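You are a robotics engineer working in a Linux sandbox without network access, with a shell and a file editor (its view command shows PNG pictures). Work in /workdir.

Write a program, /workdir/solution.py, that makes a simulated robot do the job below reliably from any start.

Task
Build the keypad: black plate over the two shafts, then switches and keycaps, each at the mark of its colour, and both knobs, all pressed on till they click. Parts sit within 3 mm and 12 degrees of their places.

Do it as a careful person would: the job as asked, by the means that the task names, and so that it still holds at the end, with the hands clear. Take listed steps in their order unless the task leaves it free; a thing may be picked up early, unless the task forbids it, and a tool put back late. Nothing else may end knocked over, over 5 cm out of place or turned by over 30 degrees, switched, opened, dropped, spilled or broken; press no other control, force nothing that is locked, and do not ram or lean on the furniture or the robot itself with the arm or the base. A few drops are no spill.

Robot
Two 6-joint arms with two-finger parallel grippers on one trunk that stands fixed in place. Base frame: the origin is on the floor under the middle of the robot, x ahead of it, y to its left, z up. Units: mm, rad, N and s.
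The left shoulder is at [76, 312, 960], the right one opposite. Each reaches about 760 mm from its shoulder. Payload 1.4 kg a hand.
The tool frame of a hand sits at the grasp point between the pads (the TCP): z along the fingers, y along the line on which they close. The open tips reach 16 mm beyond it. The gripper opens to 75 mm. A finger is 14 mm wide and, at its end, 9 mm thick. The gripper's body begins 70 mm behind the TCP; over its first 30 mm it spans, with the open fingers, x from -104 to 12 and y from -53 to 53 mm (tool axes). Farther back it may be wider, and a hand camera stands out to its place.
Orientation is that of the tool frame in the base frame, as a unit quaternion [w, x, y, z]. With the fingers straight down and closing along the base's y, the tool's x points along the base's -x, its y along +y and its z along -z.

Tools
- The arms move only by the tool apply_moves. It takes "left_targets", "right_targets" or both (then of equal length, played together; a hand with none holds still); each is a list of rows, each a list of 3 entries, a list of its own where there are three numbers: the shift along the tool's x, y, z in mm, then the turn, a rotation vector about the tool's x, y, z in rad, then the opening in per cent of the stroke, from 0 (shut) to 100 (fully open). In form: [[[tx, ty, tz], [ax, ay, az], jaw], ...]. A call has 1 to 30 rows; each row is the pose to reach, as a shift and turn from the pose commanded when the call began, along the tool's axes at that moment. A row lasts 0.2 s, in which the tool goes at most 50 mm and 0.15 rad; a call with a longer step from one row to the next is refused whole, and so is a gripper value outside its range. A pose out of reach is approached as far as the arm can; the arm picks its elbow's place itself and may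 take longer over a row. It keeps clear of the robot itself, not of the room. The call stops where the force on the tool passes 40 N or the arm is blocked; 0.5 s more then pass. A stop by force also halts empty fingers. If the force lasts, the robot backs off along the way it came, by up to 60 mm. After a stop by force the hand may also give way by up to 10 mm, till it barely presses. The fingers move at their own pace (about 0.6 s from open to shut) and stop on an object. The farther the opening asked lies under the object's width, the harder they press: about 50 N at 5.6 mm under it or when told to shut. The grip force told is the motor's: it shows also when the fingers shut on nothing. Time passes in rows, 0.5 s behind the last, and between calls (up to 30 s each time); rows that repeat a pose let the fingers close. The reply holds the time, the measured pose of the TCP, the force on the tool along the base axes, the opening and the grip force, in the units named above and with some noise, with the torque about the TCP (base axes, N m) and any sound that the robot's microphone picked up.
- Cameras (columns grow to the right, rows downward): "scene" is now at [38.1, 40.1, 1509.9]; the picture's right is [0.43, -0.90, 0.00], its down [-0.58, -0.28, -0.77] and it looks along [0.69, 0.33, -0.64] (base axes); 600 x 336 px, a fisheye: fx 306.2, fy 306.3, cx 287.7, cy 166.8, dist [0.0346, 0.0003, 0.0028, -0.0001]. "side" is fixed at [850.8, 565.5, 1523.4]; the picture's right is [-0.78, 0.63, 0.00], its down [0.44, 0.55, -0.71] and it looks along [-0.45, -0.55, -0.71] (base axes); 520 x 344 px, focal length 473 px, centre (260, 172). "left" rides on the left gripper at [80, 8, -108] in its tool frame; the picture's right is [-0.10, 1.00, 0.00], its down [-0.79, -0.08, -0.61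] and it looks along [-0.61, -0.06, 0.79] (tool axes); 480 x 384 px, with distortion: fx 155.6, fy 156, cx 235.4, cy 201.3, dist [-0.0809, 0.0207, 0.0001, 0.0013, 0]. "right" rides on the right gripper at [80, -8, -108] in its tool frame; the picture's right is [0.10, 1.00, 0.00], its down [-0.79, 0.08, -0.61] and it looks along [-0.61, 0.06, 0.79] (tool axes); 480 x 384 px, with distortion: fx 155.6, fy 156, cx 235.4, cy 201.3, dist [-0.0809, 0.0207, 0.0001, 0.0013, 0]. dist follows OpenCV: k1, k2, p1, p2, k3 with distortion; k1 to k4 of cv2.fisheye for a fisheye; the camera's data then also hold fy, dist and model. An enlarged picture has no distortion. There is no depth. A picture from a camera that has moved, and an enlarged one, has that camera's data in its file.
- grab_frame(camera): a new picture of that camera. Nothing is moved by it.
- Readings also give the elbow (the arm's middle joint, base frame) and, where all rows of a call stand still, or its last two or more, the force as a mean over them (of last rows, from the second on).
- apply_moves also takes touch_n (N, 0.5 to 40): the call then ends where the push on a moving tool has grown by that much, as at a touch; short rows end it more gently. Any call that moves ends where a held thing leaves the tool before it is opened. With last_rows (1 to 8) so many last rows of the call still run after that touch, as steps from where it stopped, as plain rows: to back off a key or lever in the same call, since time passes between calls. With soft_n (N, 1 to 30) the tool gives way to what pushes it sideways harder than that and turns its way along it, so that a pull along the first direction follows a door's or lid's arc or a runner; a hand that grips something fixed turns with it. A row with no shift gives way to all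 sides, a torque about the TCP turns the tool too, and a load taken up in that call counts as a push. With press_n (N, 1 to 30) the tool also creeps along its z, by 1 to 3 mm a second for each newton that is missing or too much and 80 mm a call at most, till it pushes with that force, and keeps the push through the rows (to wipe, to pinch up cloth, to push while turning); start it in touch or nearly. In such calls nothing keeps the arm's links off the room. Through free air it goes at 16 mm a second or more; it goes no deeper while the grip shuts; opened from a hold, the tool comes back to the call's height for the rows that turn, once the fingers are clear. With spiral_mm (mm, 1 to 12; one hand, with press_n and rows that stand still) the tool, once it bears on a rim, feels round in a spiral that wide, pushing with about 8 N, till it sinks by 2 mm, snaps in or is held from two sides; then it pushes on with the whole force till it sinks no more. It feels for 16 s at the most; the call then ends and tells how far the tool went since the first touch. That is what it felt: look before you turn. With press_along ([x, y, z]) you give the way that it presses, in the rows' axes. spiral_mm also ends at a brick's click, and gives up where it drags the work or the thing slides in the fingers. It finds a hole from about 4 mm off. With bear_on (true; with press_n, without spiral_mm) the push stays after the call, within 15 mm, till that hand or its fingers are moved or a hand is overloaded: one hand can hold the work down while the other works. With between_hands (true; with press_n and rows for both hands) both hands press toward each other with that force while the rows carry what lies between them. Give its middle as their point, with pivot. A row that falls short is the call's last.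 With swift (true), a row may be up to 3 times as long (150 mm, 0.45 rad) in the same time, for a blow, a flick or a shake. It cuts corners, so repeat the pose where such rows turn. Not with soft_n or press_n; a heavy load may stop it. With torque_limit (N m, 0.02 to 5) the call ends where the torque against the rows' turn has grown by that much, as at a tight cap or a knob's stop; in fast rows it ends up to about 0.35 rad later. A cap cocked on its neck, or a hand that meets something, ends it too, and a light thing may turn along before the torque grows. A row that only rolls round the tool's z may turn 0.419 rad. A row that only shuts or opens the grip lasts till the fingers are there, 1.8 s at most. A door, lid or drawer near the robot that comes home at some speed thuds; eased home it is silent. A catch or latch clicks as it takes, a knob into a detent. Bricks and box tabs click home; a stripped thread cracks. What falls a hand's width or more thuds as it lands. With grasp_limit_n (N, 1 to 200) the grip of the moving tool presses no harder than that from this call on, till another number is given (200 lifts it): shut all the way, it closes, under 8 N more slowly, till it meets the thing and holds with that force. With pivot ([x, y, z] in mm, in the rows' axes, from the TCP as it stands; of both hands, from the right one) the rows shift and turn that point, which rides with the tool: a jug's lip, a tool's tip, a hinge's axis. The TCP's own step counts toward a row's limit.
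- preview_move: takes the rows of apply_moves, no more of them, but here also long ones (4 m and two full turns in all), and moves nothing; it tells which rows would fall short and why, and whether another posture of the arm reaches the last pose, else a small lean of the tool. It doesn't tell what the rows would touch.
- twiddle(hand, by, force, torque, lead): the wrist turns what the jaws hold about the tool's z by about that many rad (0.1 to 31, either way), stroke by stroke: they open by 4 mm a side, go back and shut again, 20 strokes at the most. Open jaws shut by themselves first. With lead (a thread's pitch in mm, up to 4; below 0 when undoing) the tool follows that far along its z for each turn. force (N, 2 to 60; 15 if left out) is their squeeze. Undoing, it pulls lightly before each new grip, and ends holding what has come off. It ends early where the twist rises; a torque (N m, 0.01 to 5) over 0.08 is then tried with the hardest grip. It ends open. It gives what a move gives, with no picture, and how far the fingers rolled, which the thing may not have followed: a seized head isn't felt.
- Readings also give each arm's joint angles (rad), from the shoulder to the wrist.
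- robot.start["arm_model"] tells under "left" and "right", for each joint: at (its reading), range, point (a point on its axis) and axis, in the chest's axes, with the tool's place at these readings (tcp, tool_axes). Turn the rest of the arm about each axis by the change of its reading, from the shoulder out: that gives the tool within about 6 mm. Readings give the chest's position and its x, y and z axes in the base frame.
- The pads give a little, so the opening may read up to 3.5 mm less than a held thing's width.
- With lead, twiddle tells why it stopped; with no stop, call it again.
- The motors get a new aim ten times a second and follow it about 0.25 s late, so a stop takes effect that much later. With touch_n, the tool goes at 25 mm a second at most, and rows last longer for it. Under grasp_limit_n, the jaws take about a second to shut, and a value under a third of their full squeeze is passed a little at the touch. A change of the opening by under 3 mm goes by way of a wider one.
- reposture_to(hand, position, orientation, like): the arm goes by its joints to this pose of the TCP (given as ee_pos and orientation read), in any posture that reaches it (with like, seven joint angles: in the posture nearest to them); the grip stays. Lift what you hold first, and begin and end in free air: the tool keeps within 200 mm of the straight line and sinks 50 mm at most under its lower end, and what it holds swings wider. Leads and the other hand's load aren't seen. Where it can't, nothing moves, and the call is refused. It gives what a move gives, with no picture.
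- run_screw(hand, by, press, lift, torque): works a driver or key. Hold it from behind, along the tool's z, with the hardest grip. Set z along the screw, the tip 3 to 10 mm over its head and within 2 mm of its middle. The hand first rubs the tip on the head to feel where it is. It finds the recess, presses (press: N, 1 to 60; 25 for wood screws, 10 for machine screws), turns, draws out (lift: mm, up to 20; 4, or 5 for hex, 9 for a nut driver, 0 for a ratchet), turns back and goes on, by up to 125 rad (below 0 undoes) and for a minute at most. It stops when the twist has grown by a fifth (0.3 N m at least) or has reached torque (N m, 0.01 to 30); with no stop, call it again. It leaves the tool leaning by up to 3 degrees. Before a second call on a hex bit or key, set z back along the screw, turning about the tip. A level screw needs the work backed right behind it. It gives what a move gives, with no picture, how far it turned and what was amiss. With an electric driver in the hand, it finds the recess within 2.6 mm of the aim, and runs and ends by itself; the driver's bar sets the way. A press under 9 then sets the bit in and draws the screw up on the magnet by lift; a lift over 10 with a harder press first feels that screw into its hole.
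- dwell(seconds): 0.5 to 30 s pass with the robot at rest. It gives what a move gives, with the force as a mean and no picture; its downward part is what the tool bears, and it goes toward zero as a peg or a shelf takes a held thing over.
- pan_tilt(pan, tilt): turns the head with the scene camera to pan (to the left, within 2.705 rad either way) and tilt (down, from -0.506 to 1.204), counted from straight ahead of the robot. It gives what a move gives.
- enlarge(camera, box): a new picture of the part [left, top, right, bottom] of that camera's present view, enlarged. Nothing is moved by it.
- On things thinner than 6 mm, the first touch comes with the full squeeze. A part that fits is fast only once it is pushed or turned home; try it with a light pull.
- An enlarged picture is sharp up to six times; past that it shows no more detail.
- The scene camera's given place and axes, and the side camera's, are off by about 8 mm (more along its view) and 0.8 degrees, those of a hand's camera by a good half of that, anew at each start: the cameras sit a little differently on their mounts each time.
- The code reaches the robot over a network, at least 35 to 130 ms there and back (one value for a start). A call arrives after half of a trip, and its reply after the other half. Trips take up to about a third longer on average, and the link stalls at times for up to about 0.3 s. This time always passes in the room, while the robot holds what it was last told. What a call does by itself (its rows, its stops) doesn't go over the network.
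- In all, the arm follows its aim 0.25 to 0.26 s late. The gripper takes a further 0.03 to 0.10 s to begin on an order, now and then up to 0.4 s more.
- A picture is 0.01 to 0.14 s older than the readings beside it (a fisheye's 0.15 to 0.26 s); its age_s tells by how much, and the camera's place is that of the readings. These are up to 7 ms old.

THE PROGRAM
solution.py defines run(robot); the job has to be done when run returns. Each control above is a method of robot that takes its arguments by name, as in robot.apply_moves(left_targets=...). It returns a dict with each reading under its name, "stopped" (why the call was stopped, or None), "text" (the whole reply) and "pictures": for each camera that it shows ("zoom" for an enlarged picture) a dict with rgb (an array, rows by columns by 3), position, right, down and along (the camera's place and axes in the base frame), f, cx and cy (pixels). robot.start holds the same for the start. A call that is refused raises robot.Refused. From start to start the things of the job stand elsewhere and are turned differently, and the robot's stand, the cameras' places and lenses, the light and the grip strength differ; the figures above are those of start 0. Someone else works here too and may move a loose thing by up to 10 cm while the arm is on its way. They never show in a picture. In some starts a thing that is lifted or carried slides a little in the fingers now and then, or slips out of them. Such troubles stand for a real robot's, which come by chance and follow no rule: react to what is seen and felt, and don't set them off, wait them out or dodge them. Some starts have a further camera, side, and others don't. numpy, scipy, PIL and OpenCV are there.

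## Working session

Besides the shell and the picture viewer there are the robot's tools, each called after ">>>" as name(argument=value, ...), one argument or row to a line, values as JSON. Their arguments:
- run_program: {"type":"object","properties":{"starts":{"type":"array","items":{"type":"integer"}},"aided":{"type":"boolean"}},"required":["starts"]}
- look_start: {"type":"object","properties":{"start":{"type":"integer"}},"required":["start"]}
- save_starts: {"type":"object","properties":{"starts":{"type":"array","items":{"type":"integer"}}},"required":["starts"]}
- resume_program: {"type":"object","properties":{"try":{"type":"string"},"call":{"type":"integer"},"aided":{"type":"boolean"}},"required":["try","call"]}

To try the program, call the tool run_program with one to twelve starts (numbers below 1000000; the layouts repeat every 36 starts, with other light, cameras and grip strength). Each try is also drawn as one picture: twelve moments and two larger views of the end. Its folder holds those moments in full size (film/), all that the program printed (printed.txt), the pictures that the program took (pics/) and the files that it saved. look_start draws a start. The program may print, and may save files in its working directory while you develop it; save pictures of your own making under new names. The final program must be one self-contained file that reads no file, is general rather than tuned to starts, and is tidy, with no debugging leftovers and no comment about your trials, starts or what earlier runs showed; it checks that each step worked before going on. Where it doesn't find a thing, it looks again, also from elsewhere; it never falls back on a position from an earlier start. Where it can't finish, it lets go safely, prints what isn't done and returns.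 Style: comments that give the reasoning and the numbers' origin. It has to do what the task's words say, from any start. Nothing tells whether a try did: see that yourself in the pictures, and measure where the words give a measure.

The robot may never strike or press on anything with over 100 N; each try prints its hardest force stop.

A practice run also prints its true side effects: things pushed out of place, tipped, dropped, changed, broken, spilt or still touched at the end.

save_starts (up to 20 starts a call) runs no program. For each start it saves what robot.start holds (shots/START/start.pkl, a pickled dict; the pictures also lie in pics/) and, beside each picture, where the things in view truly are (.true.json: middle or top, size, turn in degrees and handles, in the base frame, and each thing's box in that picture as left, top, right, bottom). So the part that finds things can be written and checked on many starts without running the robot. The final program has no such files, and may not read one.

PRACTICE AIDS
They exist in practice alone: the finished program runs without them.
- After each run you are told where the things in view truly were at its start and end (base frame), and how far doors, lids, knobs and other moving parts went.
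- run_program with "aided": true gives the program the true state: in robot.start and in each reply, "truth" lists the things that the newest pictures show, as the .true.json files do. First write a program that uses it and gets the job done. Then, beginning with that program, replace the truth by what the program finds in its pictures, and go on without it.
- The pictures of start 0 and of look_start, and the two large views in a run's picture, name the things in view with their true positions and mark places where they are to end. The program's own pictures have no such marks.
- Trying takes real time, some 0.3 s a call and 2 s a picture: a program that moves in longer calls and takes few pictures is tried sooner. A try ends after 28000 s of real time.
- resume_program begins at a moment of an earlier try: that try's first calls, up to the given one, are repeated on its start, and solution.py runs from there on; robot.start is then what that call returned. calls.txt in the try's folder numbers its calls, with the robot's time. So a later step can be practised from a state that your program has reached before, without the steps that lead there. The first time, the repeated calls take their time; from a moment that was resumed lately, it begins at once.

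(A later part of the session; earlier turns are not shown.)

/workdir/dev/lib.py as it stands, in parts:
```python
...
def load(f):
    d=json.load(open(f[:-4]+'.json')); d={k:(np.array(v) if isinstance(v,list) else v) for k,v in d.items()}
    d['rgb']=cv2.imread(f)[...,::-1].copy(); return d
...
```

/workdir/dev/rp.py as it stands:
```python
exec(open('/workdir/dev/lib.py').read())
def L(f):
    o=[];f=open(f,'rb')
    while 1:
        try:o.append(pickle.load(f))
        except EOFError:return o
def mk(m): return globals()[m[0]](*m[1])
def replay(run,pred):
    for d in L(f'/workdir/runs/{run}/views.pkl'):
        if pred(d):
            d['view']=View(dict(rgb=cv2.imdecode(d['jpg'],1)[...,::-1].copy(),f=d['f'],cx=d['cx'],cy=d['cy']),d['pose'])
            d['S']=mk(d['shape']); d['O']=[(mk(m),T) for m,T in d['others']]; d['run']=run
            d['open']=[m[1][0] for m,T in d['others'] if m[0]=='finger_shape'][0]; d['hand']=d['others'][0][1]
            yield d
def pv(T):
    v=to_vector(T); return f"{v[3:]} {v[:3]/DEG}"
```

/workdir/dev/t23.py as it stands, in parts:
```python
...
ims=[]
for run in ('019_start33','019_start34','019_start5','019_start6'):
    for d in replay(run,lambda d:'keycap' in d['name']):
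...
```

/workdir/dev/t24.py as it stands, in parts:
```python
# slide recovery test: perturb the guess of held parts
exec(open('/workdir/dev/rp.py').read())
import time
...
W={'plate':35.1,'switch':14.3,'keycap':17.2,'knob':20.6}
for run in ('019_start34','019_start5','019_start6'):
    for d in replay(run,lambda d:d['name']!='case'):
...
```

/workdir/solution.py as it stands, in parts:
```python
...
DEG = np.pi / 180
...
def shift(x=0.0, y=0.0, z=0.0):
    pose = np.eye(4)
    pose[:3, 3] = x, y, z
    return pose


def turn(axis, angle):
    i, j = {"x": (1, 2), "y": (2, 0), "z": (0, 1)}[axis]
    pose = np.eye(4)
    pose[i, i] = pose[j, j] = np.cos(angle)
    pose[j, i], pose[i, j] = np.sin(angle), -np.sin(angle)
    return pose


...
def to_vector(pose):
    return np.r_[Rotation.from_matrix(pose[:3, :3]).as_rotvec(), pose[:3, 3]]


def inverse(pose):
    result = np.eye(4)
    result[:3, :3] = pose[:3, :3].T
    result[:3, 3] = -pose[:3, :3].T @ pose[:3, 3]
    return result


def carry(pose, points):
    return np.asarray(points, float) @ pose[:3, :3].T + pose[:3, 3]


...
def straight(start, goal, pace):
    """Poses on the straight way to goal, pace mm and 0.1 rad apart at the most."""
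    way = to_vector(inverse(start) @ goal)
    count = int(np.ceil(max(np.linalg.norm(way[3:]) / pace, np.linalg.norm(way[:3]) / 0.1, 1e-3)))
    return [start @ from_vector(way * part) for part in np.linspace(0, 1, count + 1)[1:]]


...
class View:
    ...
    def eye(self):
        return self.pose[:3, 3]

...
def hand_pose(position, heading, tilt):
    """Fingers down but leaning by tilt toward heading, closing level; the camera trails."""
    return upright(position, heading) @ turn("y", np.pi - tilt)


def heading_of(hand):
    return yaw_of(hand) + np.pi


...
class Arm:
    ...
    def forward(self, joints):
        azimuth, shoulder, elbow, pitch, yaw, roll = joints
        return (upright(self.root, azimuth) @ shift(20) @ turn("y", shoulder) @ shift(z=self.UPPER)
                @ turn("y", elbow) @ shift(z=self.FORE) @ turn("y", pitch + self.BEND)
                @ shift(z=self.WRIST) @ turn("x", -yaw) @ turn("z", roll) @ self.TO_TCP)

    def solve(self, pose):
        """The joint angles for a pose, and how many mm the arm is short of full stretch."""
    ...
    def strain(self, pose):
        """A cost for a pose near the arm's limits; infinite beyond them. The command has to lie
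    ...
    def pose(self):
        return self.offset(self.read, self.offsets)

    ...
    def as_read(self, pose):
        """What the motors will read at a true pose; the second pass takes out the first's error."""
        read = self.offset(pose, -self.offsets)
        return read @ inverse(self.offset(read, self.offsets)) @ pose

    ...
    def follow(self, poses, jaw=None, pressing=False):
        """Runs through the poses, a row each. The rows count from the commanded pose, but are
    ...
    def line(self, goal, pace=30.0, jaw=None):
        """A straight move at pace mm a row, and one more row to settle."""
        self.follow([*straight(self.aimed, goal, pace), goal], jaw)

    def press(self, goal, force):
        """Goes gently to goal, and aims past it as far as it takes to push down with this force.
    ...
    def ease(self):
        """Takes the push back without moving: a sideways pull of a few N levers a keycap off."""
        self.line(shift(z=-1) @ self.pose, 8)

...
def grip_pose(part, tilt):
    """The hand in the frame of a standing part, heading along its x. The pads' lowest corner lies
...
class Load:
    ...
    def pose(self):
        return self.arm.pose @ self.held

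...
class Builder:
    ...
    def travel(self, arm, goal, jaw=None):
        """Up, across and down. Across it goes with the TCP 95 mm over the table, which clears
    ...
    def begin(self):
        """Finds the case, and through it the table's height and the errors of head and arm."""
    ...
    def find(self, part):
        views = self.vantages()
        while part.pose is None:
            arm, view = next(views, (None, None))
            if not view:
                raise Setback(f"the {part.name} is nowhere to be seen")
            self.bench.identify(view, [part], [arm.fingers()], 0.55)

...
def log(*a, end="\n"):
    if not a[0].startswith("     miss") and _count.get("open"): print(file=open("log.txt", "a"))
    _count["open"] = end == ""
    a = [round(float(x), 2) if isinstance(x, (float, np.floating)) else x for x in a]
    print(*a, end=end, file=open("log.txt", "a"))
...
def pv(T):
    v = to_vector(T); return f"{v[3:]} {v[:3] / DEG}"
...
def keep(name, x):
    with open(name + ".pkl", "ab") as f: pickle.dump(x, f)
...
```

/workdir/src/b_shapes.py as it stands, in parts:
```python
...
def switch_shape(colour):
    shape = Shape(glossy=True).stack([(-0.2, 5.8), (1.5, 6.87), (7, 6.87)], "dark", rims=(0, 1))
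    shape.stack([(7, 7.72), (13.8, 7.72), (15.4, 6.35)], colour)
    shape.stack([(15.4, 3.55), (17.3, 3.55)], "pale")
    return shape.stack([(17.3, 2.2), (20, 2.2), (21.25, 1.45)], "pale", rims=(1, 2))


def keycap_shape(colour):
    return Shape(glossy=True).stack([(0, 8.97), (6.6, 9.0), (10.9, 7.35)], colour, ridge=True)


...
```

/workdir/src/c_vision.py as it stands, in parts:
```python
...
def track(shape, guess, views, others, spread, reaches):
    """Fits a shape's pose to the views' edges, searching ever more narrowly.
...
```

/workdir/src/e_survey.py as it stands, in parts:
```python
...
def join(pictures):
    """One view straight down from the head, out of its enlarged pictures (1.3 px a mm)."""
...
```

```bash
cd /workdir && cat dev/build.py; cat > dev/x7.py <<'E'
def run(robot):
    B = Builder(robot); B.begin(); bench = B.bench
    arm = next(a for a in B.arms if a.calibrated)
    pl = [t for t in robot.start["truth"] if t["name"] == "black switch plate"]
    if pl and pl[0]["centre"][0] < 200 or not pl and bench.case[0, 3] < 330:
        B.find(bench.plate); P = bench.plate; log("plate", pv(P.pose))
        out = []
        B.travel(arm, hand_pose((300, 420, 900), 70 * DEG, 0), 47)
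        for turned in P.turned(P.pose):
            for along in (-60, -30, 0, 30, 60):
                for tilt in (-30, -10, 8, 28, 46):
                    for lean in (0, 10, 20, -10, -20):
                        hand = turned @ shift(along) @ turn("x", lean * DEG) @ grip_pose(P, tilt * DEG)
                        if arm.strain(hand) == np.inf: continue
                        s = to_vector(inverse(arm.read) @ arm.as_read(hand))
                        r = robot.preview_move(left_targets=[[s[3:].tolist(), s[:3].tolist(), 62]])
                        out.append((hand, r["text"]))
                        log("prev", round(heading_of(hand) / DEG), along, tilt, lean, hand[:3, 3], r["text"].replace("\n", " ")[:150])
        log(str(r))
        keep("prev", out)
        return
    spot = carry(bench.case, (0, -18, 0))
    heading = np.arctan2(*(spot - arm.root)[1::-1]); out = []
    for turned in (0, 50):
        hand = hand_pose((0, 0, 0), heading + turned * DEG, 20 * DEG); hand[:3, 3] = spot - carry(hand, (7, 0, 16))
        if arm.strain(hand) == np.inf: continue
        B.travel(arm, shift(z=20) @ hand, 0); arm.line(shift(z=7) @ hand, 4); arm.line(shift(z=3) @ hand, 4)
        arm.press(shift(z=-4) @ hand, 3)
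        G = shift(z=arm.pose[2, 3] - hand[2, 3]) @ hand
        for name, hop, pace, depth, force in (("A", 12, 3, 8, 3), ("B", 12, 3, 14, 0), ("C", 16, 10, 14, 0), ("D", 26, 20, 14, 0), ("E", 16, 10, 8, 3), ("F", 8, 6, 14, 0)):
            E = []
            for k in range(11):
                top, goal = shift(z=hop) @ G, shift(z=-depth) @ G
                joints = arm.solve(goal)[0]
                levers = np.array([arm.forward(joints + 1e-3 * step)[2, 3] - goal[2, 3] for step in np.eye(6)]) / 1e-3
                aim = arm.forward(joints - force * levers / arm.STIFFNESS)
                arm.follow([*straight(arm.aimed, top, 15), top, *straight(top, goal, pace), *(straight(goal, aim, 4) if force else []), aim], pressing=True)
                E.append(np.r_[carry(arm.pose, (7, 0, 16)) - carry(G, (7, 0, 16)), arm.push])
            E = np.array(E)[1:]; R = turn("z", -heading)[:3, :3]; E[:, :3] = E[:, :3] @ R.T
            print(turned, name, "mean", E.mean(0), "sd", E.std(0))
        arm.ease(); arm.line(shift(z=30) @ G, 10)
E
python3 dev/build.py && cat dev/x7.py >> solution.py
```

```text
import sys,glob,re
# python3 dev/build.py [final] [extra files...]
final='final' in sys.argv
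extra=[a for a in sys.argv[1:] if a!='final']
src=''.join(open(f).read() for f in sorted(glob.glob('/workdir/src/[a-y]_*.py')))
if final:
    src=''.join(l for l in src.splitlines(True) if '# DBG' not in l)
else:
    src+=open('/workdir/dev/dbg.py').read()
for e in extra: src+='\n\n'+open(e).read()
open('/workdir/solution.py','w').write(src)
compile(src,'solution.py','exec')
print(len(src.splitlines()),'lines')
1771 lines
```

>>> run_program(
  starts=[6,34,2],
  aided=true,
)

```text
start 6: the program crashed; ended at 172 s after 70 calls; force stops 1, the hardest at 40 N; side effects: kp case is still touched; picture: runs/022_start6/film.png
truly, at the start (base frame, mm): keypad case middle [510.0, 69.0, 778.0], turned -82.0 degrees; black switch plate middle [393.0, 59.0, 774.0], turned -107.0 degrees; red key switch middle [566.0, 200.0, 771.0], turned 35.0 degrees; yellow key switch middle [455.0, 225.0, 771.0], turned -38.0 degrees; green key switch middle [403.0, 194.0, 771.0], turned -41.0 degrees; blue key switch middle [366.0, 232.0, 771.0], turned -24.0 degrees; red keycap middle [373.0, -124.0, 765.0], turned -90.0 degrees; yellow keycap middle [363.0, -79.0, 765.0], turned -63.0 degrees; green keycap middle [532.0, -101.0, 765.0], turned -97.0 degrees; blue keycap middle [367.0, -228.0, 765.0], turned 169.0 degrees; silver knob middle [622.0, -122.0, 768.0], turned 2.0 degrees; silver knob middle [639.0, -181.0, 768.0], turned -5.0 degrees; plate rest middle [393.0, 59.0, 766.0], turned -107.0 degrees; folded glasses middle [628.0, 70.0, 781.0], turned -86.0 degrees; glasses case middle [680.0, 250.0, 780.0], turned -80.0 degrees
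truly, at the end (base frame, mm): keypad case middle [510.0, 69.0, 778.0], turned -82.0 degrees; black switch plate middle [393.0, 59.0, 774.0], turned -107.0 degrees; red key switch middle [566.0, 200.0, 771.0], turned 35.0 degrees; yellow key switch middle [455.0, 225.0, 771.0], turned -38.0 degrees; green key switch middle [403.0, 194.0, 771.0], turned -41.0 degrees; blue key switch middle [366.0, 232.0, 771.0], turned -24.0 degrees; red keycap middle [373.0, -124.0, 765.0], turned -90.0 degrees; yellow keycap middle [363.0, -79.0, 765.0], turned -63.0 degrees; green keycap middle [532.0, -101.0, 765.0], turned -97.0 degrees; blue keycap middle [367.0, -228.0, 765.0], turned 169.0 degrees; silver knob middle [622.0, -122.0, 768.0], turned 2.0 degrees; silver knob middle [639.0, -181.0, 768.0], turned -5.0 degrees; plate rest middle [393.0, 59.0, 766.0], turned -107.0 degrees; folded glasses middle [628.0, 70.0, 781.0], turned -86.0 degrees; power bank middle [715.0, -30.0, 772.0], turned -90.0 degrees; glasses case middle [680.0, 250.0, 780.0], turned -80.0 degrees
0 A mean [ 0.1  -0.2  -0.4   6.86] sd [0.53 0.35 0.24 0.65]
0 B mean [ 0.44 -0.38 -0.14  7.13] sd [0.75 0.22 0.09 0.57]
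0 C mean [ 1.77 -0.56 -0.15  6.95] sd [1.05 0.31 0.14 0.45]
Traceback (most recent call last):
  File "solution.py", line 1808, in run
    arm.follow([*straight(arm.aimed, top, 15), top, *straight(top, goal, pace), *(straight(goal, aim, 4) if force else []), aim], pressing=True)
    ~~~~~~~~~~^^^^^^^^^^^^^^^^^^^^^^^^^^^^^^^^^^^^^^^^^^^^^^^^^^^^^^^^^^^^^^^^^^^^^^^^^^^^^^^^^^^^^^^^^^^^^^^^^^^^^^^^^^^^^^^^^^^^^^^^^^^^^^^^^^
  File "solution.py", line 673, in follow
    raise Setback(f"the {self.hand} arm stopped: {reply['stopped']}")
<run_path>.Setback: the left arm stopped: stopped in row 7 (left hand): the force on the tool passed its limit at 40 N (the readings are from after the stop); the commanded pose is now the measured one

start 34: the program crashed; ended at 136 s after 57 calls; force stops 1, the hardest at 40 N; side effects: none; picture: runs/022_start34/film.png
truly, at the start (base frame, mm): keypad case middle [382.0, 433.0, 778.0], turned -82.0 degrees; black switch plate middle [221.0, 381.0, 774.0], turned -89.0 degrees; red key switch middle [378.0, 597.0, 771.0], turned -66.0 degrees; yellow key switch middle [289.0, 495.0, 771.0], turned 98.0 degrees; green key switch middle [306.0, 592.0, 771.0], turned -100.0 degrees; blue key switch middle [213.0, 574.0, 771.0], turned -95.0 degrees; red keycap middle [293.0, 245.0, 765.0], turned -121.0 degrees; yellow keycap middle [418.0, 241.0, 765.0], turned -129.0 degrees; green keycap middle [341.0, 221.0, 765.0], turned -58.0 degrees; blue keycap middle [226.0, 125.0, 765.0], turned -71.0 degrees; silver knob middle [372.0, 267.0, 768.0], turned -137.0 degrees; silver knob middle [458.0, 131.0, 768.0], turned -115.0 degrees; plate rest middle [221.0, 381.0, 766.0], turned -89.0 degrees; folded glasses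 middle [478.0, 420.0, 781.0], turned -86.0 degrees; power bank middle [565.0, 320.0, 772.0], turned -90.0 degrees; glasses case middle [530.0, 600.0, 780.0], turned -80.0 degrees
truly, at the end (base frame, mm): keypad case middle [382.0, 433.0, 778.0], turned -82.0 degrees; black switch plate middle [221.0, 381.0, 774.0], turned -89.0 degrees; red key switch middle [378.0, 597.0, 771.0], turned -66.0 degrees; yellow key switch middle [289.0, 495.0, 771.0], turned 98.0 degrees; green key switch middle [306.0, 592.0, 771.0], turned -100.0 degrees; blue key switch middle [213.0, 574.0, 771.0], turned -95.0 degrees; red keycap middle [293.0, 245.0, 765.0], turned -121.0 degrees; yellow keycap middle [418.0, 241.0, 765.0], turned -129.0 degrees; green keycap middle [341.0, 221.0, 765.0], turned -58.0 degrees; blue keycap middle [226.0, 125.0, 765.0], turned -71.0 degrees; silver knob middle [372.0, 267.0, 768.0], turned -137.0 degrees; silver knob middle [458.0, 131.0, 768.0], turned -115.0 degrees; folded glasses middle [478.0, 420.0, 781.0], turned -86.0 degrees; plate rest middle [221.0, 381.0, 766.0], turned -89.0 degrees; power bank middle [565.0, 320.0, 772.0], turned -90.0 degrees; glasses case middle [530.0, 600.0, 780.0], turned -80.0 degrees
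0 A mean [ 0.23  0.2  -0.52 11.37] sd [0.32 0.3  0.09 1.19]
0 B mean [ 0.42  0.28 -0.7  14.17] sd [0.33 0.33 0.06 0.67]
Traceback (most recent call last):
  File "solution.py", line 1808, in run
    arm.follow([*straight(arm.aimed, top, 15), top, *straight(top, goal, pace), *(straight(goal, aim, 4) if force else []), aim], pressing=True)
    ~~~~~~~~~~^^^^^^^^^^^^^^^^^^^^^^^^^^^^^^^^^^^^^^^^^^^^^^^^^^^^^^^^^^^^^^^^^^^^^^^^^^^^^^^^^^^^^^^^^^^^^^^^^^^^^^^^^^^^^^^^^^^^^^^^^^^^^^^^^^
  File "solution.py", line 673, in follow
    raise Setback(f"the {self.hand} arm stopped: {reply['stopped']}")
<run_path>.Setback: the left arm stopped: stopped in row 8 (left hand): the force on the tool passed its limit at 40 N (the readings are from after the stop); the commanded pose is now the measured one

start 2: the program ran to its end; ended at 77 s after 176 calls; force stops 0; side effects: none; picture: runs/022_start2/film.png
truly, at the start (base frame, mm): keypad case middle [310.0, 396.0, 778.0], turned 103.0 degrees; black switch plate middle [188.0, 405.0, 774.0], turned -89.0 degrees; red key switch middle [326.0, 528.0, 771.0], turned 127.0 degrees; yellow key switch middle [259.0, 577.0, 771.0], turned -67.0 degrees; green key switch middle [188.0, 548.0, 771.0], turned 59.0 degrees; blue key switch middle [203.0, 610.0, 771.0], turned 63.0 degrees; red keycap middle [222.0, 279.0, 765.0], turned -79.0 degrees; yellow keycap middle [392.0, 305.0, 765.0], turned 125.0 degrees; green keycap middle [295.0, 150.0, 765.0], turned 62.0 degrees; blue keycap middle [246.0, 151.0, 765.0], turned -99.0 degrees; silver knob middle [358.0, 229.0, 768.0], turned -93.0 degrees; silver knob middle [449.0, 182.0, 768.0], turned 60.0 degrees; plate rest middle [188.0, 405.0, 766.0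], turned -89.0 degrees; folded glasses middle [428.0, 420.0, 781.0], turned -86.0 degrees; power bank middle [515.0, 320.0, 772.0], turned -90.0 degrees; green stylus middle [385.0, -300.0, 830.0], turned -90.0 degrees
truly, at the end (base frame, mm): keypad case middle [310.0, 396.0, 778.0], turned 103.0 degrees; black switch plate middle [188.0, 405.0, 774.0], turned -89.0 degrees; red key switch middle [326.0, 528.0, 771.0], turned 127.0 degrees; yellow key switch middle [259.0, 577.0, 771.0], turned -67.0 degrees; green key switch middle [188.0, 548.0, 771.0], turned 59.0 degrees; blue key switch middle [203.0, 610.0, 771.0], turned 63.0 degrees; red keycap middle [222.0, 279.0, 765.0], turned -79.0 degrees; yellow keycap middle [392.0, 305.0, 765.0], turned 125.0 degrees; green keycap middle [295.0, 150.0, 765.0], turned 62.0 degrees; blue keycap middle [246.0, 151.0, 765.0], turned -99.0 degrees; silver knob middle [358.0, 229.0, 768.0], turned -93.0 degrees; silver knob middle [449.0, 182.0, 768.0], turned 60.0 degrees; folded glasses middle [428.0, 420.0, 781.0], turned -86.0 degrees; plate rest middle [188.0, 405.0, 766.0], turned -89.0 degrees; power bank middle [515.0, 320.0, 772.0], turned -90.0 degrees; glasses case middle [480.0, 600.0, 780.0], turned -80.0 degrees
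```

```bash
cd /workdir && grep -E "^prev|^plate" runs/022_start2/log.txt | head -4 | cut -c1-260; tail -1 runs/022_start2/log.txt | cut -c1-900; python3 - <<'E'
import re,collections
rows=collections.OrderedDict()
for l in open('/workdir/runs/022_start2/log.txt'):
    if l.startswith('prev'):
        p=l.split(); k=(p[2],p[3]); 
        m=re.search(r'short by ([\d.]+)',l)
        rows.setdefault(k,[]).append(f"h{p[1]} l{p[4]}:"+(('B' if 'body' in l else 'X')+m[1] if m else 'ok'))
for k,v in rows.items(): print(k,' '.join(v))
E
for s in $(seq 0 35); do ls shots/$s >/dev/null 2>&1 || echo no $s; done; cat dev/tab.py
```

```text
plate [182.89 402.63 774.42] [-0.14  0.45 90.77]
prev 91 -60 -30 0 [183.7  347.02 792.14] left hand would fall short: row 1 (row 1: the arm would meet the robot's body; short by 45.0 mm and 0.157 rad; no clear posture reaches the last pose 
prev 97 -60 -30 10 [186.71 347.06 791.86] left hand would fall short: row 1 (row 1: the arm would meet the robot's body; short by 33.0 mm and 0.122 rad; no clear posture reaches the last pose 
prev 102 -60 -30 20 [189.63 347.09 791.07] left hand would fall short: row 1 (row 1: the arm would meet the robot's body; short by 25.0 mm and 0.105 rad; no clear posture reaches the last pose 
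{'stopped': None, 'text': "left hand would fall short: row 1 (row 1: the arm would meet the robot's body; short by 5.0 mm and 0.087 rad; no clear posture reaches the last pose from here)", 'left hand would fall short': "row 1 (row 1: the arm would meet the robot's body; short by 5.0 mm and 0.087 rad; no clear posture reaches the last pose from here)", 'truth': [{'name': 'keypad case', 'centre': [310.0, 396.0, 778.0], 'size': [196.0, 66.0, 36.0], 'yaw': 103.0, 'tilt': 0, 'foot_top_z': [760.0, 796.0]}, {'name': 'black switch plate', 'centre': [188.0, 405.0, 774.0], 'size': [184.0, 36.0, 4.0], 'yaw': -89.0, 'tilt': 0, 'foot_top_z': [772.0, 776.0]}, {'name': 'red key switch', 'centre': [326.0, 528.0, 771.0], 'size': [16.0, 16.0, 21.0], 'yaw': 127.0, 'tilt': 0, 'foot_top_z': [760.0, 781.0]}, {'name': 'yellow key switch', 'centre': [259.0, 577.0, 771.0], 'size': [16.0, 16.0, 21.0], 'yaw': -67.
('-60', '-30') h91 l0:B45.0 h97 l10:B33.0 h102 l20:B25.0 h85 l-10:B56.0 h80 l-20:B67.0 h271 l0:B26.0 h265 l-10:B17.0 h260 l-20:B10.0
('-60', '-10') h91 l0:B43.0 h93 l10:B30.0 h94 l20:B15.0 h89 l-10:B55.0 h87 l-20:B65.0
('-60', '8') h91 l0:B41.0 h89 l10:B29.0 h88 l20:B14.0 h92 l-10:B53.0
('-60', '28') h91 l0:B42.0 h85 l10:B29.0 h80 l20:B13.0
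('-60', '46') h80 l10:B31.0 h71 l20:B18.0
('-30', '-30') h91 l0:B44.0 h97 l10:B33.0 h102 l20:B22.0 h85 l-10:B54.0 h80 l-20:B63.0 h271 l0:B25.0 h265 l-10:B16.0 h260 l-20:B9.0
('-30', '-10') h91 l0:B41.0 h93 l10:B30.0 h94 l20:B16.0 h89 l-10:B52.0 h87 l-20:B63.0 h269 l-10:B19.0 h267 l-20:B6.0
('-30', '8') h91 l0:B41.0 h89 l10:B28.0 h88 l20:B14.0 h92 l-10:B52.0
('-30', '28') h91 l0:B39.0 h85 l10:B27.0 h80 l20:B14.0
('-30', '46') h91 l0:B42.0 h80 l10:B31.0 h71 l20:B17.0 h101 l-10:B53.0
('0', '-30') h91 l0:B43.0 h97 l10:B33.0 h102 l20:B20.0 h85 l-10:B52.0 h80 l-20:B61.0 h271 l0:B25.0 h265 l-10:B15.0 h260 l-20:B9.0
('0', '-10') h91 l0:B41.0 h93 l10:B29.0 h94 l20:B16.0 h89 l-10:B52.0 h87 l-20:B61.0 h271 l0:B28.0 h269 l-10:B18.0 h267 l-20:B5.0
('0', '8') h91 l0:B40.0 h89 l10:B29.0 h88 l20:B15.0 h92 l-10:B50.0 h93 l-20:B61.0 h274 l-20:B8.0
('0', '28') h91 l0:B39.0 h85 l10:B28.0 h80 l20:B15.0
('0', '46') h91 l0:B41.0 h80 l10:B30.0 h71 l20:B18.0
('30', '-30') h91 l0:B24.0 h97 l10:B21.0 h102 l20:B18.0 h85 l-10:B29.0 h80 l-20:ok h271 l0:B26.0 h276 l10:B33.0 h265 l-10:B16.0 h260 l-20:B9.0
('30', '-10') h91 l0:B30.0 h93 l10:B23.0 h94 l20:B17.0 h89 l-10:B37.0 h87 l-20:B42.0 h271 l0:B29.0 h269 l-10:B17.0 h267 l-20:B4.0
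('30', '8') h91 l0:B41.0 h89 l10:B30.0 h88 l20:B16.0 h92 l-10:B52.0 h93 l-20:B61.0 h271 l0:B31.0 h272 l-10:B21.0 h274 l-20:B7.0
('30', '28') h91 l0:B40.0 h85 l10:B30.0 h80 l20:B16.0 h96 l-10:B50.0
('30', '46') h91 l0:B42.0 h80 l10:B31.0 h71 l20:B19.0
('60', '-30') h91 l0:ok h97 l10:ok h102 l20:ok h85 l-10:ok h80 l-20:ok h271 l0:B28.0 h276 l10:B36.0 h282 l20:B44.0 h265 l-10:B16.0 h260 l-20:B10.0
('60', '-10') h91 l0:ok h93 l10:ok h94 l20:ok h89 l-10:ok h87 l-20:ok h271 l0:B30.0 h269 l-10:B17.0 h267 l-20:B4.0
('60', '8') h91 l0:ok h89 l10:ok h88 l20:ok h92 l-10:ok h93 l-20:ok h271 l0:B33.0 h269 l10:B44.0 h272 l-10:B20.0 h274 l-20:B5.0
('60', '28') h91 l0:B34.0 h85 l10:B24.0 h80 l20:B8.0 h96 l-10:B44.0
('60', '46') h91 l0:B45.0 h80 l10:B34.0 h71 l20:B20.0
import json,glob,pickle,numpy as np
for s in range(36):
    T={}
    for f in glob.glob(f'shots/{s}/pics/*.true.json'):
        for t in json.load(open(f))['things']:
            T[(t['name'],tuple(t['centre']))]=t
    try: d=pickle.load(open(f'shots/{s}/start.pkl','rb'))
    except: continue
    print(s,list(d['pictures']),d['left_ee_pos'],d['right_ee_pos'],d['head pan, tilt'])
    out=[]
    for (n,c),t in sorted(T.items()):
        if any(k in n for k in('key','knob','plate')):
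            out.append(f"{n.replace('key switch','sw').replace('keycap','cap').replace('silver ','').replace('keypad ','').replace('black switch ','')}({c[0]:.0f},{c[1]:.0f}"+(f",{c[2]:.0f};{t['yaw']:.0f})" if 'case' in n or 'plate' in n else ')'))
    print('   ',' '.join(out))
```

```bash
cd /workdir && python3 - <<'E'
import json,glob
for s in range(36):
    T={}
    for f in glob.glob(f'shots/{s}/pics/*.true.json'):
        for t in json.load(open(f))['things']: T[t['name']]=t
    c=T.get('keypad case'); p=T.get('black switch plate')
    f=lambda t:'%4.0f %4.0f %4.0f'%(t['centre'][0],t['centre'][1],t['yaw']) if t else '      ?       '
    print('%2d'%s,f(c),'|',f(p),end='    ' if s%3<2 else '\n')
E
cat dev/t19.py; python3 dev/t19.py 2 24 0; ls runs/021_start2/film runs/021_start2/pics | head -30
```

```text
 0  586  129  -88 |  435   64  -98     1  470  -64 -131 |  448   55 -129     2  310  396  103 |  188  405  -89
 3  427   67  -87 |  291   51  -85     4  434   49  -96 |  297   69  -83     5  496  -26 -134 |  378   35 -127
 6  510   69  -82 |  393   59 -107     7  490   48  -86 |  410   50  -90     8  453  -76 -137 |  400  -11 -142
 9  394  -66 -141 |  295   26 -139    10  502  -76   42 |  415    9 -133    11  503  -99 -141 |  355  -67 -146
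12  485  -55 -144 |  399   23 -129    13  335  414  -82 |  219  406  -87    14  542  -72 -134 |  483   11 -116
15  429 -182 -137 |  366 -105 -143    16  496 -114 -133 |  375   -2 -136    17  473    0  -90 |  336  -26  -83
18  491 -125 -135 |  421  -91 -136    19  534  -37 -129 |  449   36 -129    20  523   50  -90 |  373   53  -95
21  473   10 -137 |  373  119 -128    22  519   65  -99 |  398   64 -113    23  485  -12   43 |  431   64 -137
24  576   38  -86 |  438   18  -99    25  527   52  -79 |  407   93  -93    26  515  -64 -138 |  420    7 -132
27  541   63  -86 |  387  119  -79    28  504  -97 -120 |  339 -101 -144    29  434 -152 -140 |  419  -35 -129
30  419  -71 -134 |  375    1 -136    31  508 -118 -137 |  427  -46 -138    32  515  -63   36 |  400   15 -136
33  446   -8  -92 |  339  -37  -92    34  382  433  -82 |  221  381  -89    35  374  209  -86 |  249  192  -89
exec(open('/workdir/dev/lib.py').read())
import sys,time; sys.path.insert(0,'dev'); from kin import truth
msgs=[]
def log(*a,**k): msgs.append(a)
def pv(T): return ""
class Rb: pass
for s in map(int,sys.argv[1:]) if sys.argv[1:] else range(36):
    rb=Rb(); rb.start=pickle.load(open(f'shots/{s}/start.pkl','rb')); arms=[Arm(rb,'left'),Arm(rb,'right')]
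    T=truth(s); c=[t for t in T if t['name']=='keypad case'][0]
    b=Bench(upright([*c['centre'][:2],780],c['yaw']*DEG)@shift(0,7),COLOURS); used=[]
    for p in b.parts:
        t=[t for t in T if all(w in t['name'].split() for w in p.name.split()) and t['name']!='plate rest' and t not in used and (p.kind!='switch' or 'plate' not in t['name'])][0]; used.append(t)
        p.pose=upright([*t['centre'][:2],t['foot_top_z'][0]],t['yaw']*DEG)
    b.rest=b.plate.pose; b.ground=np.array([b.case[:2,3],*[p.pose[:2,3] for p in b.parts]],np.float32)
    o='%2d '%s; t0=time.time()
    for p in b.parts:
        o+=' '+p.kind[:2]+':'
        try:
            for k in range(3):
                pl=Planner(b,arms,p,[]); arm,hand,seat=pl.plan(); m=msgs[-1]
                o+='%s%d'%(arm.hand[0].upper(),round(tilt_of(hand)/DEG))
                if seat is not None:
                    o+=('|' if abs(np.sin(yaw_of(seat)))>.7 and p.kind!='knob' else '')+('(%.0f)'%m[4] if m[4]>2.5 else ''); break
                held=inverse(hand)@p.pose; p.pose=pl.lay_down(arm,held)[1]@held; o+=('(%.0f)'%m[4] if m[4]>3 else '')+'>'
        except Setback as e: o+='FAIL'
        p.home=p.placed=True
    print(o,'%.0fs'%(time.time()-t0),flush=True)
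 2  pl:L8(18) sw:L15 sw:L15 sw:L15 sw:L15 ke:L0 ke:L15 ke:L15 ke:L15 kn:L15 kn:L15 7s
24  pl:L15>L15>L15> sw:L28| sw:L28| sw:L33|(4) sw:L38|(6) ke:L28|(3) ke:L28|(7) ke:R15>L-30(8) ke:R33|(9) kn:R28>L22 kn:R38(5) 52s
 0  pl:L0 sw:L22| sw:L22| sw:L28| sw:L28| ke:L28|(3) ke:L22|(5) ke:R15>L28|(6) ke:L28|(7) kn:R38>L22 kn:L28 37s
runs/021_start2/film:
00_0s.png
01_23s.png
02_53s.png
03_76s.png
04_101s.png
05_121s.png
06_156s.png
07_186s.png
08_219s.png
09_257s.png
10_323s.png
11_375s.png

runs/021_start2/pics:
000_left.json
000_left.png
000_right.json
000_right.png
000_scene.json
000_scene.png
000_side.json
000_side.png
008_zoom.json
008_zoom.png
009_zoom.json
009_zoom.png
010_zoom.json
010_zoom.png
011_zoom.json
```

View /workdir/runs/021_start2/film.png

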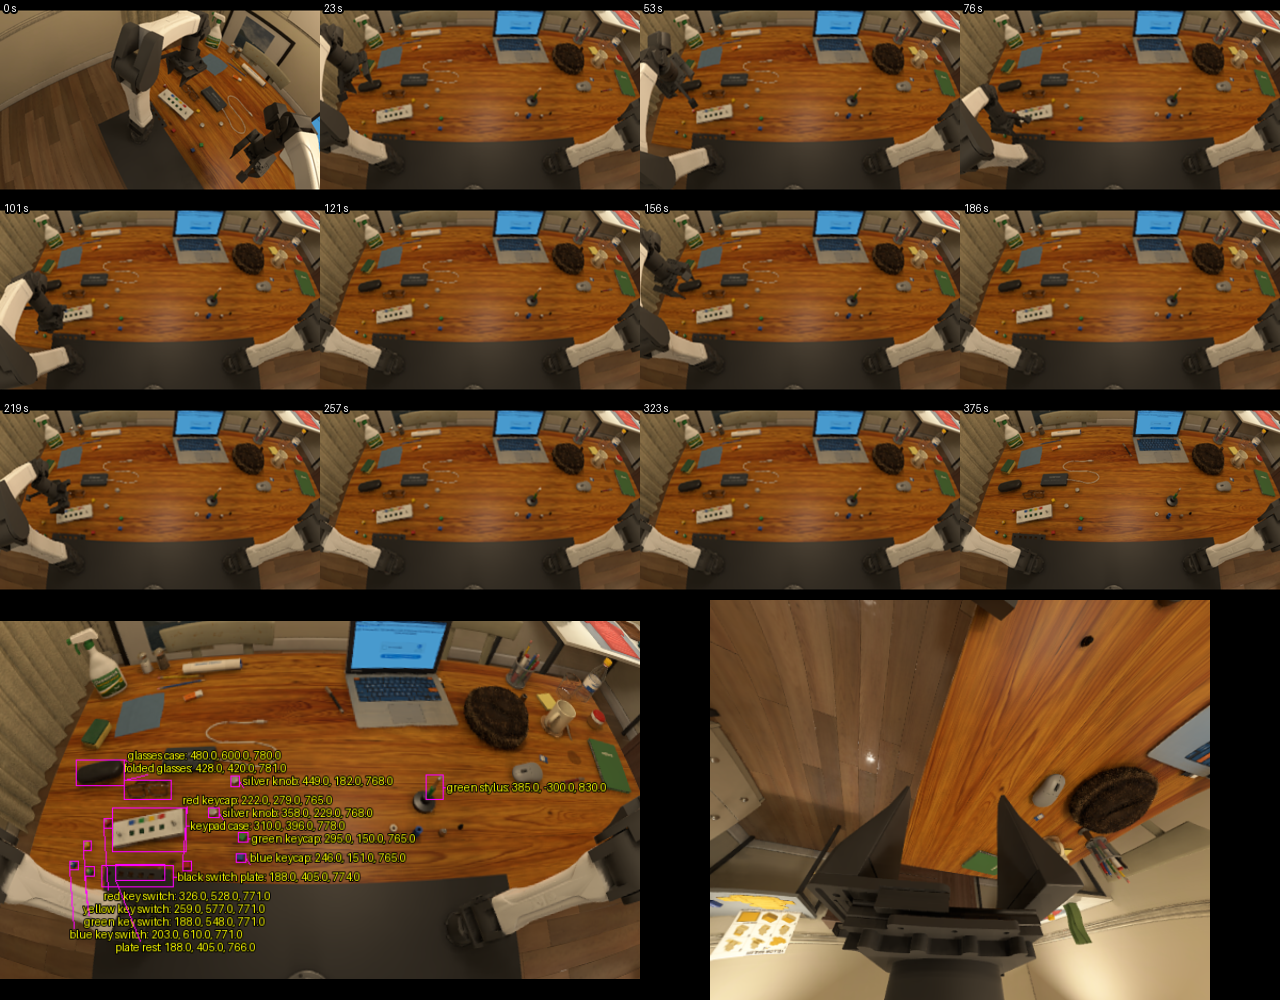

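```bash
cd /workdir && cat > dev/t25.py <<'E'
exec(open('/workdir/dev/rp.py').read())
R={'switch':[],'keycap':[]}
for run in ('019_start33','019_start34','019_start5','019_start6','021_start0','021_start34','021_start6'):
    chk=[]; lines=open(f'runs/{run}/log.txt').read().splitlines()
    for a,b in zip(lines,lines[1:]):
        if 'CHECK' in b and ('switch' in b or 'keycap' in b): chk.append(int(a.split()[-1]))
    for d in replay(run,lambda d:d['n'] in chk):
        v,O,g=d['view'],d['O'],d['guess']; col,kind=d['name'].split()
        if kind=='switch': s=g; g=g@shift(z=17)
        else:
            s=g@shift(z=-17); O=[o for o in O if np.linalg.norm((o[1]-s)[:3,3])>3]
        S=switch_shape(col)
        a=track(keycap_shape(col),g,[v],O+[(S,s)],(0.02, 0.02, 0.02, 1, 1, 2), (5, 3, 1.5, 0.6))[1]
        b=track(S,s,[v],O,(0.02, 0.02, 0.02, 1, 1, 1), (1.5, 0.6))[1]
        R[kind].append('%.2f/%.2f'%(a,b))
for k in R: print(k,' '.join(R[k]))
E
python3 dev/t25.py
```

```text
switch 0.42/1.00 0.34/1.00 0.37/0.97 0.40/0.96 0.35/1.00 0.37/1.00 0.34/0.98 0.23/0.96 0.22/0.97 0.26/0.93 0.24/1.00 0.32/1.00 0.39/0.90 0.10/1.00 0.40/1.00 0.24/0.97 0.40/0.97 0.35/0.97 0.34/0.94 0.34/0.95 0.33/0.92 0.26/0.96 0.25/1.00 0.32/1.00 0.32/1.00 0.37/0.92 0.22/0.95 0.14/1.00 0.38/0.98 0.28/0.96 0.24/0.95 0.22/0.95 0.20/0.94
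keycap 0.84/0.35 0.87/0.33 0.92/0.34 0.85/0.28 0.92/0.30 1.00/0.32 0.51/0.21 0.86/0.35 0.91/0.34 0.82/0.34 0.74/0.36 0.95/0.34 0.84/0.16 0.77/0.36 0.80/0.42 0.80/0.37 0.87/0.36 0.90/0.29 0.88/0.30 0.46/0.24 0.51/0.19 0.88/0.36 0.87/0.36 0.91/0.31 0.94/0.35 0.64/0.32 0.73/0.31 0.88/0.31 0.94/0.45 0.62/0.35 0.79/0.31 0.77/0.29 0.89/0.29 0.90/0.26 0.74/0.10 0.64/0.29 0.99/0.38 0.98/0.29 0.97/0.35 1.00/0.24 0.94/0.24 0.91/0.26 0.78/0.25 0.82/0.23 0.84/0.18 0.74/0.23 0.75/0.15 0.77/0.14
```

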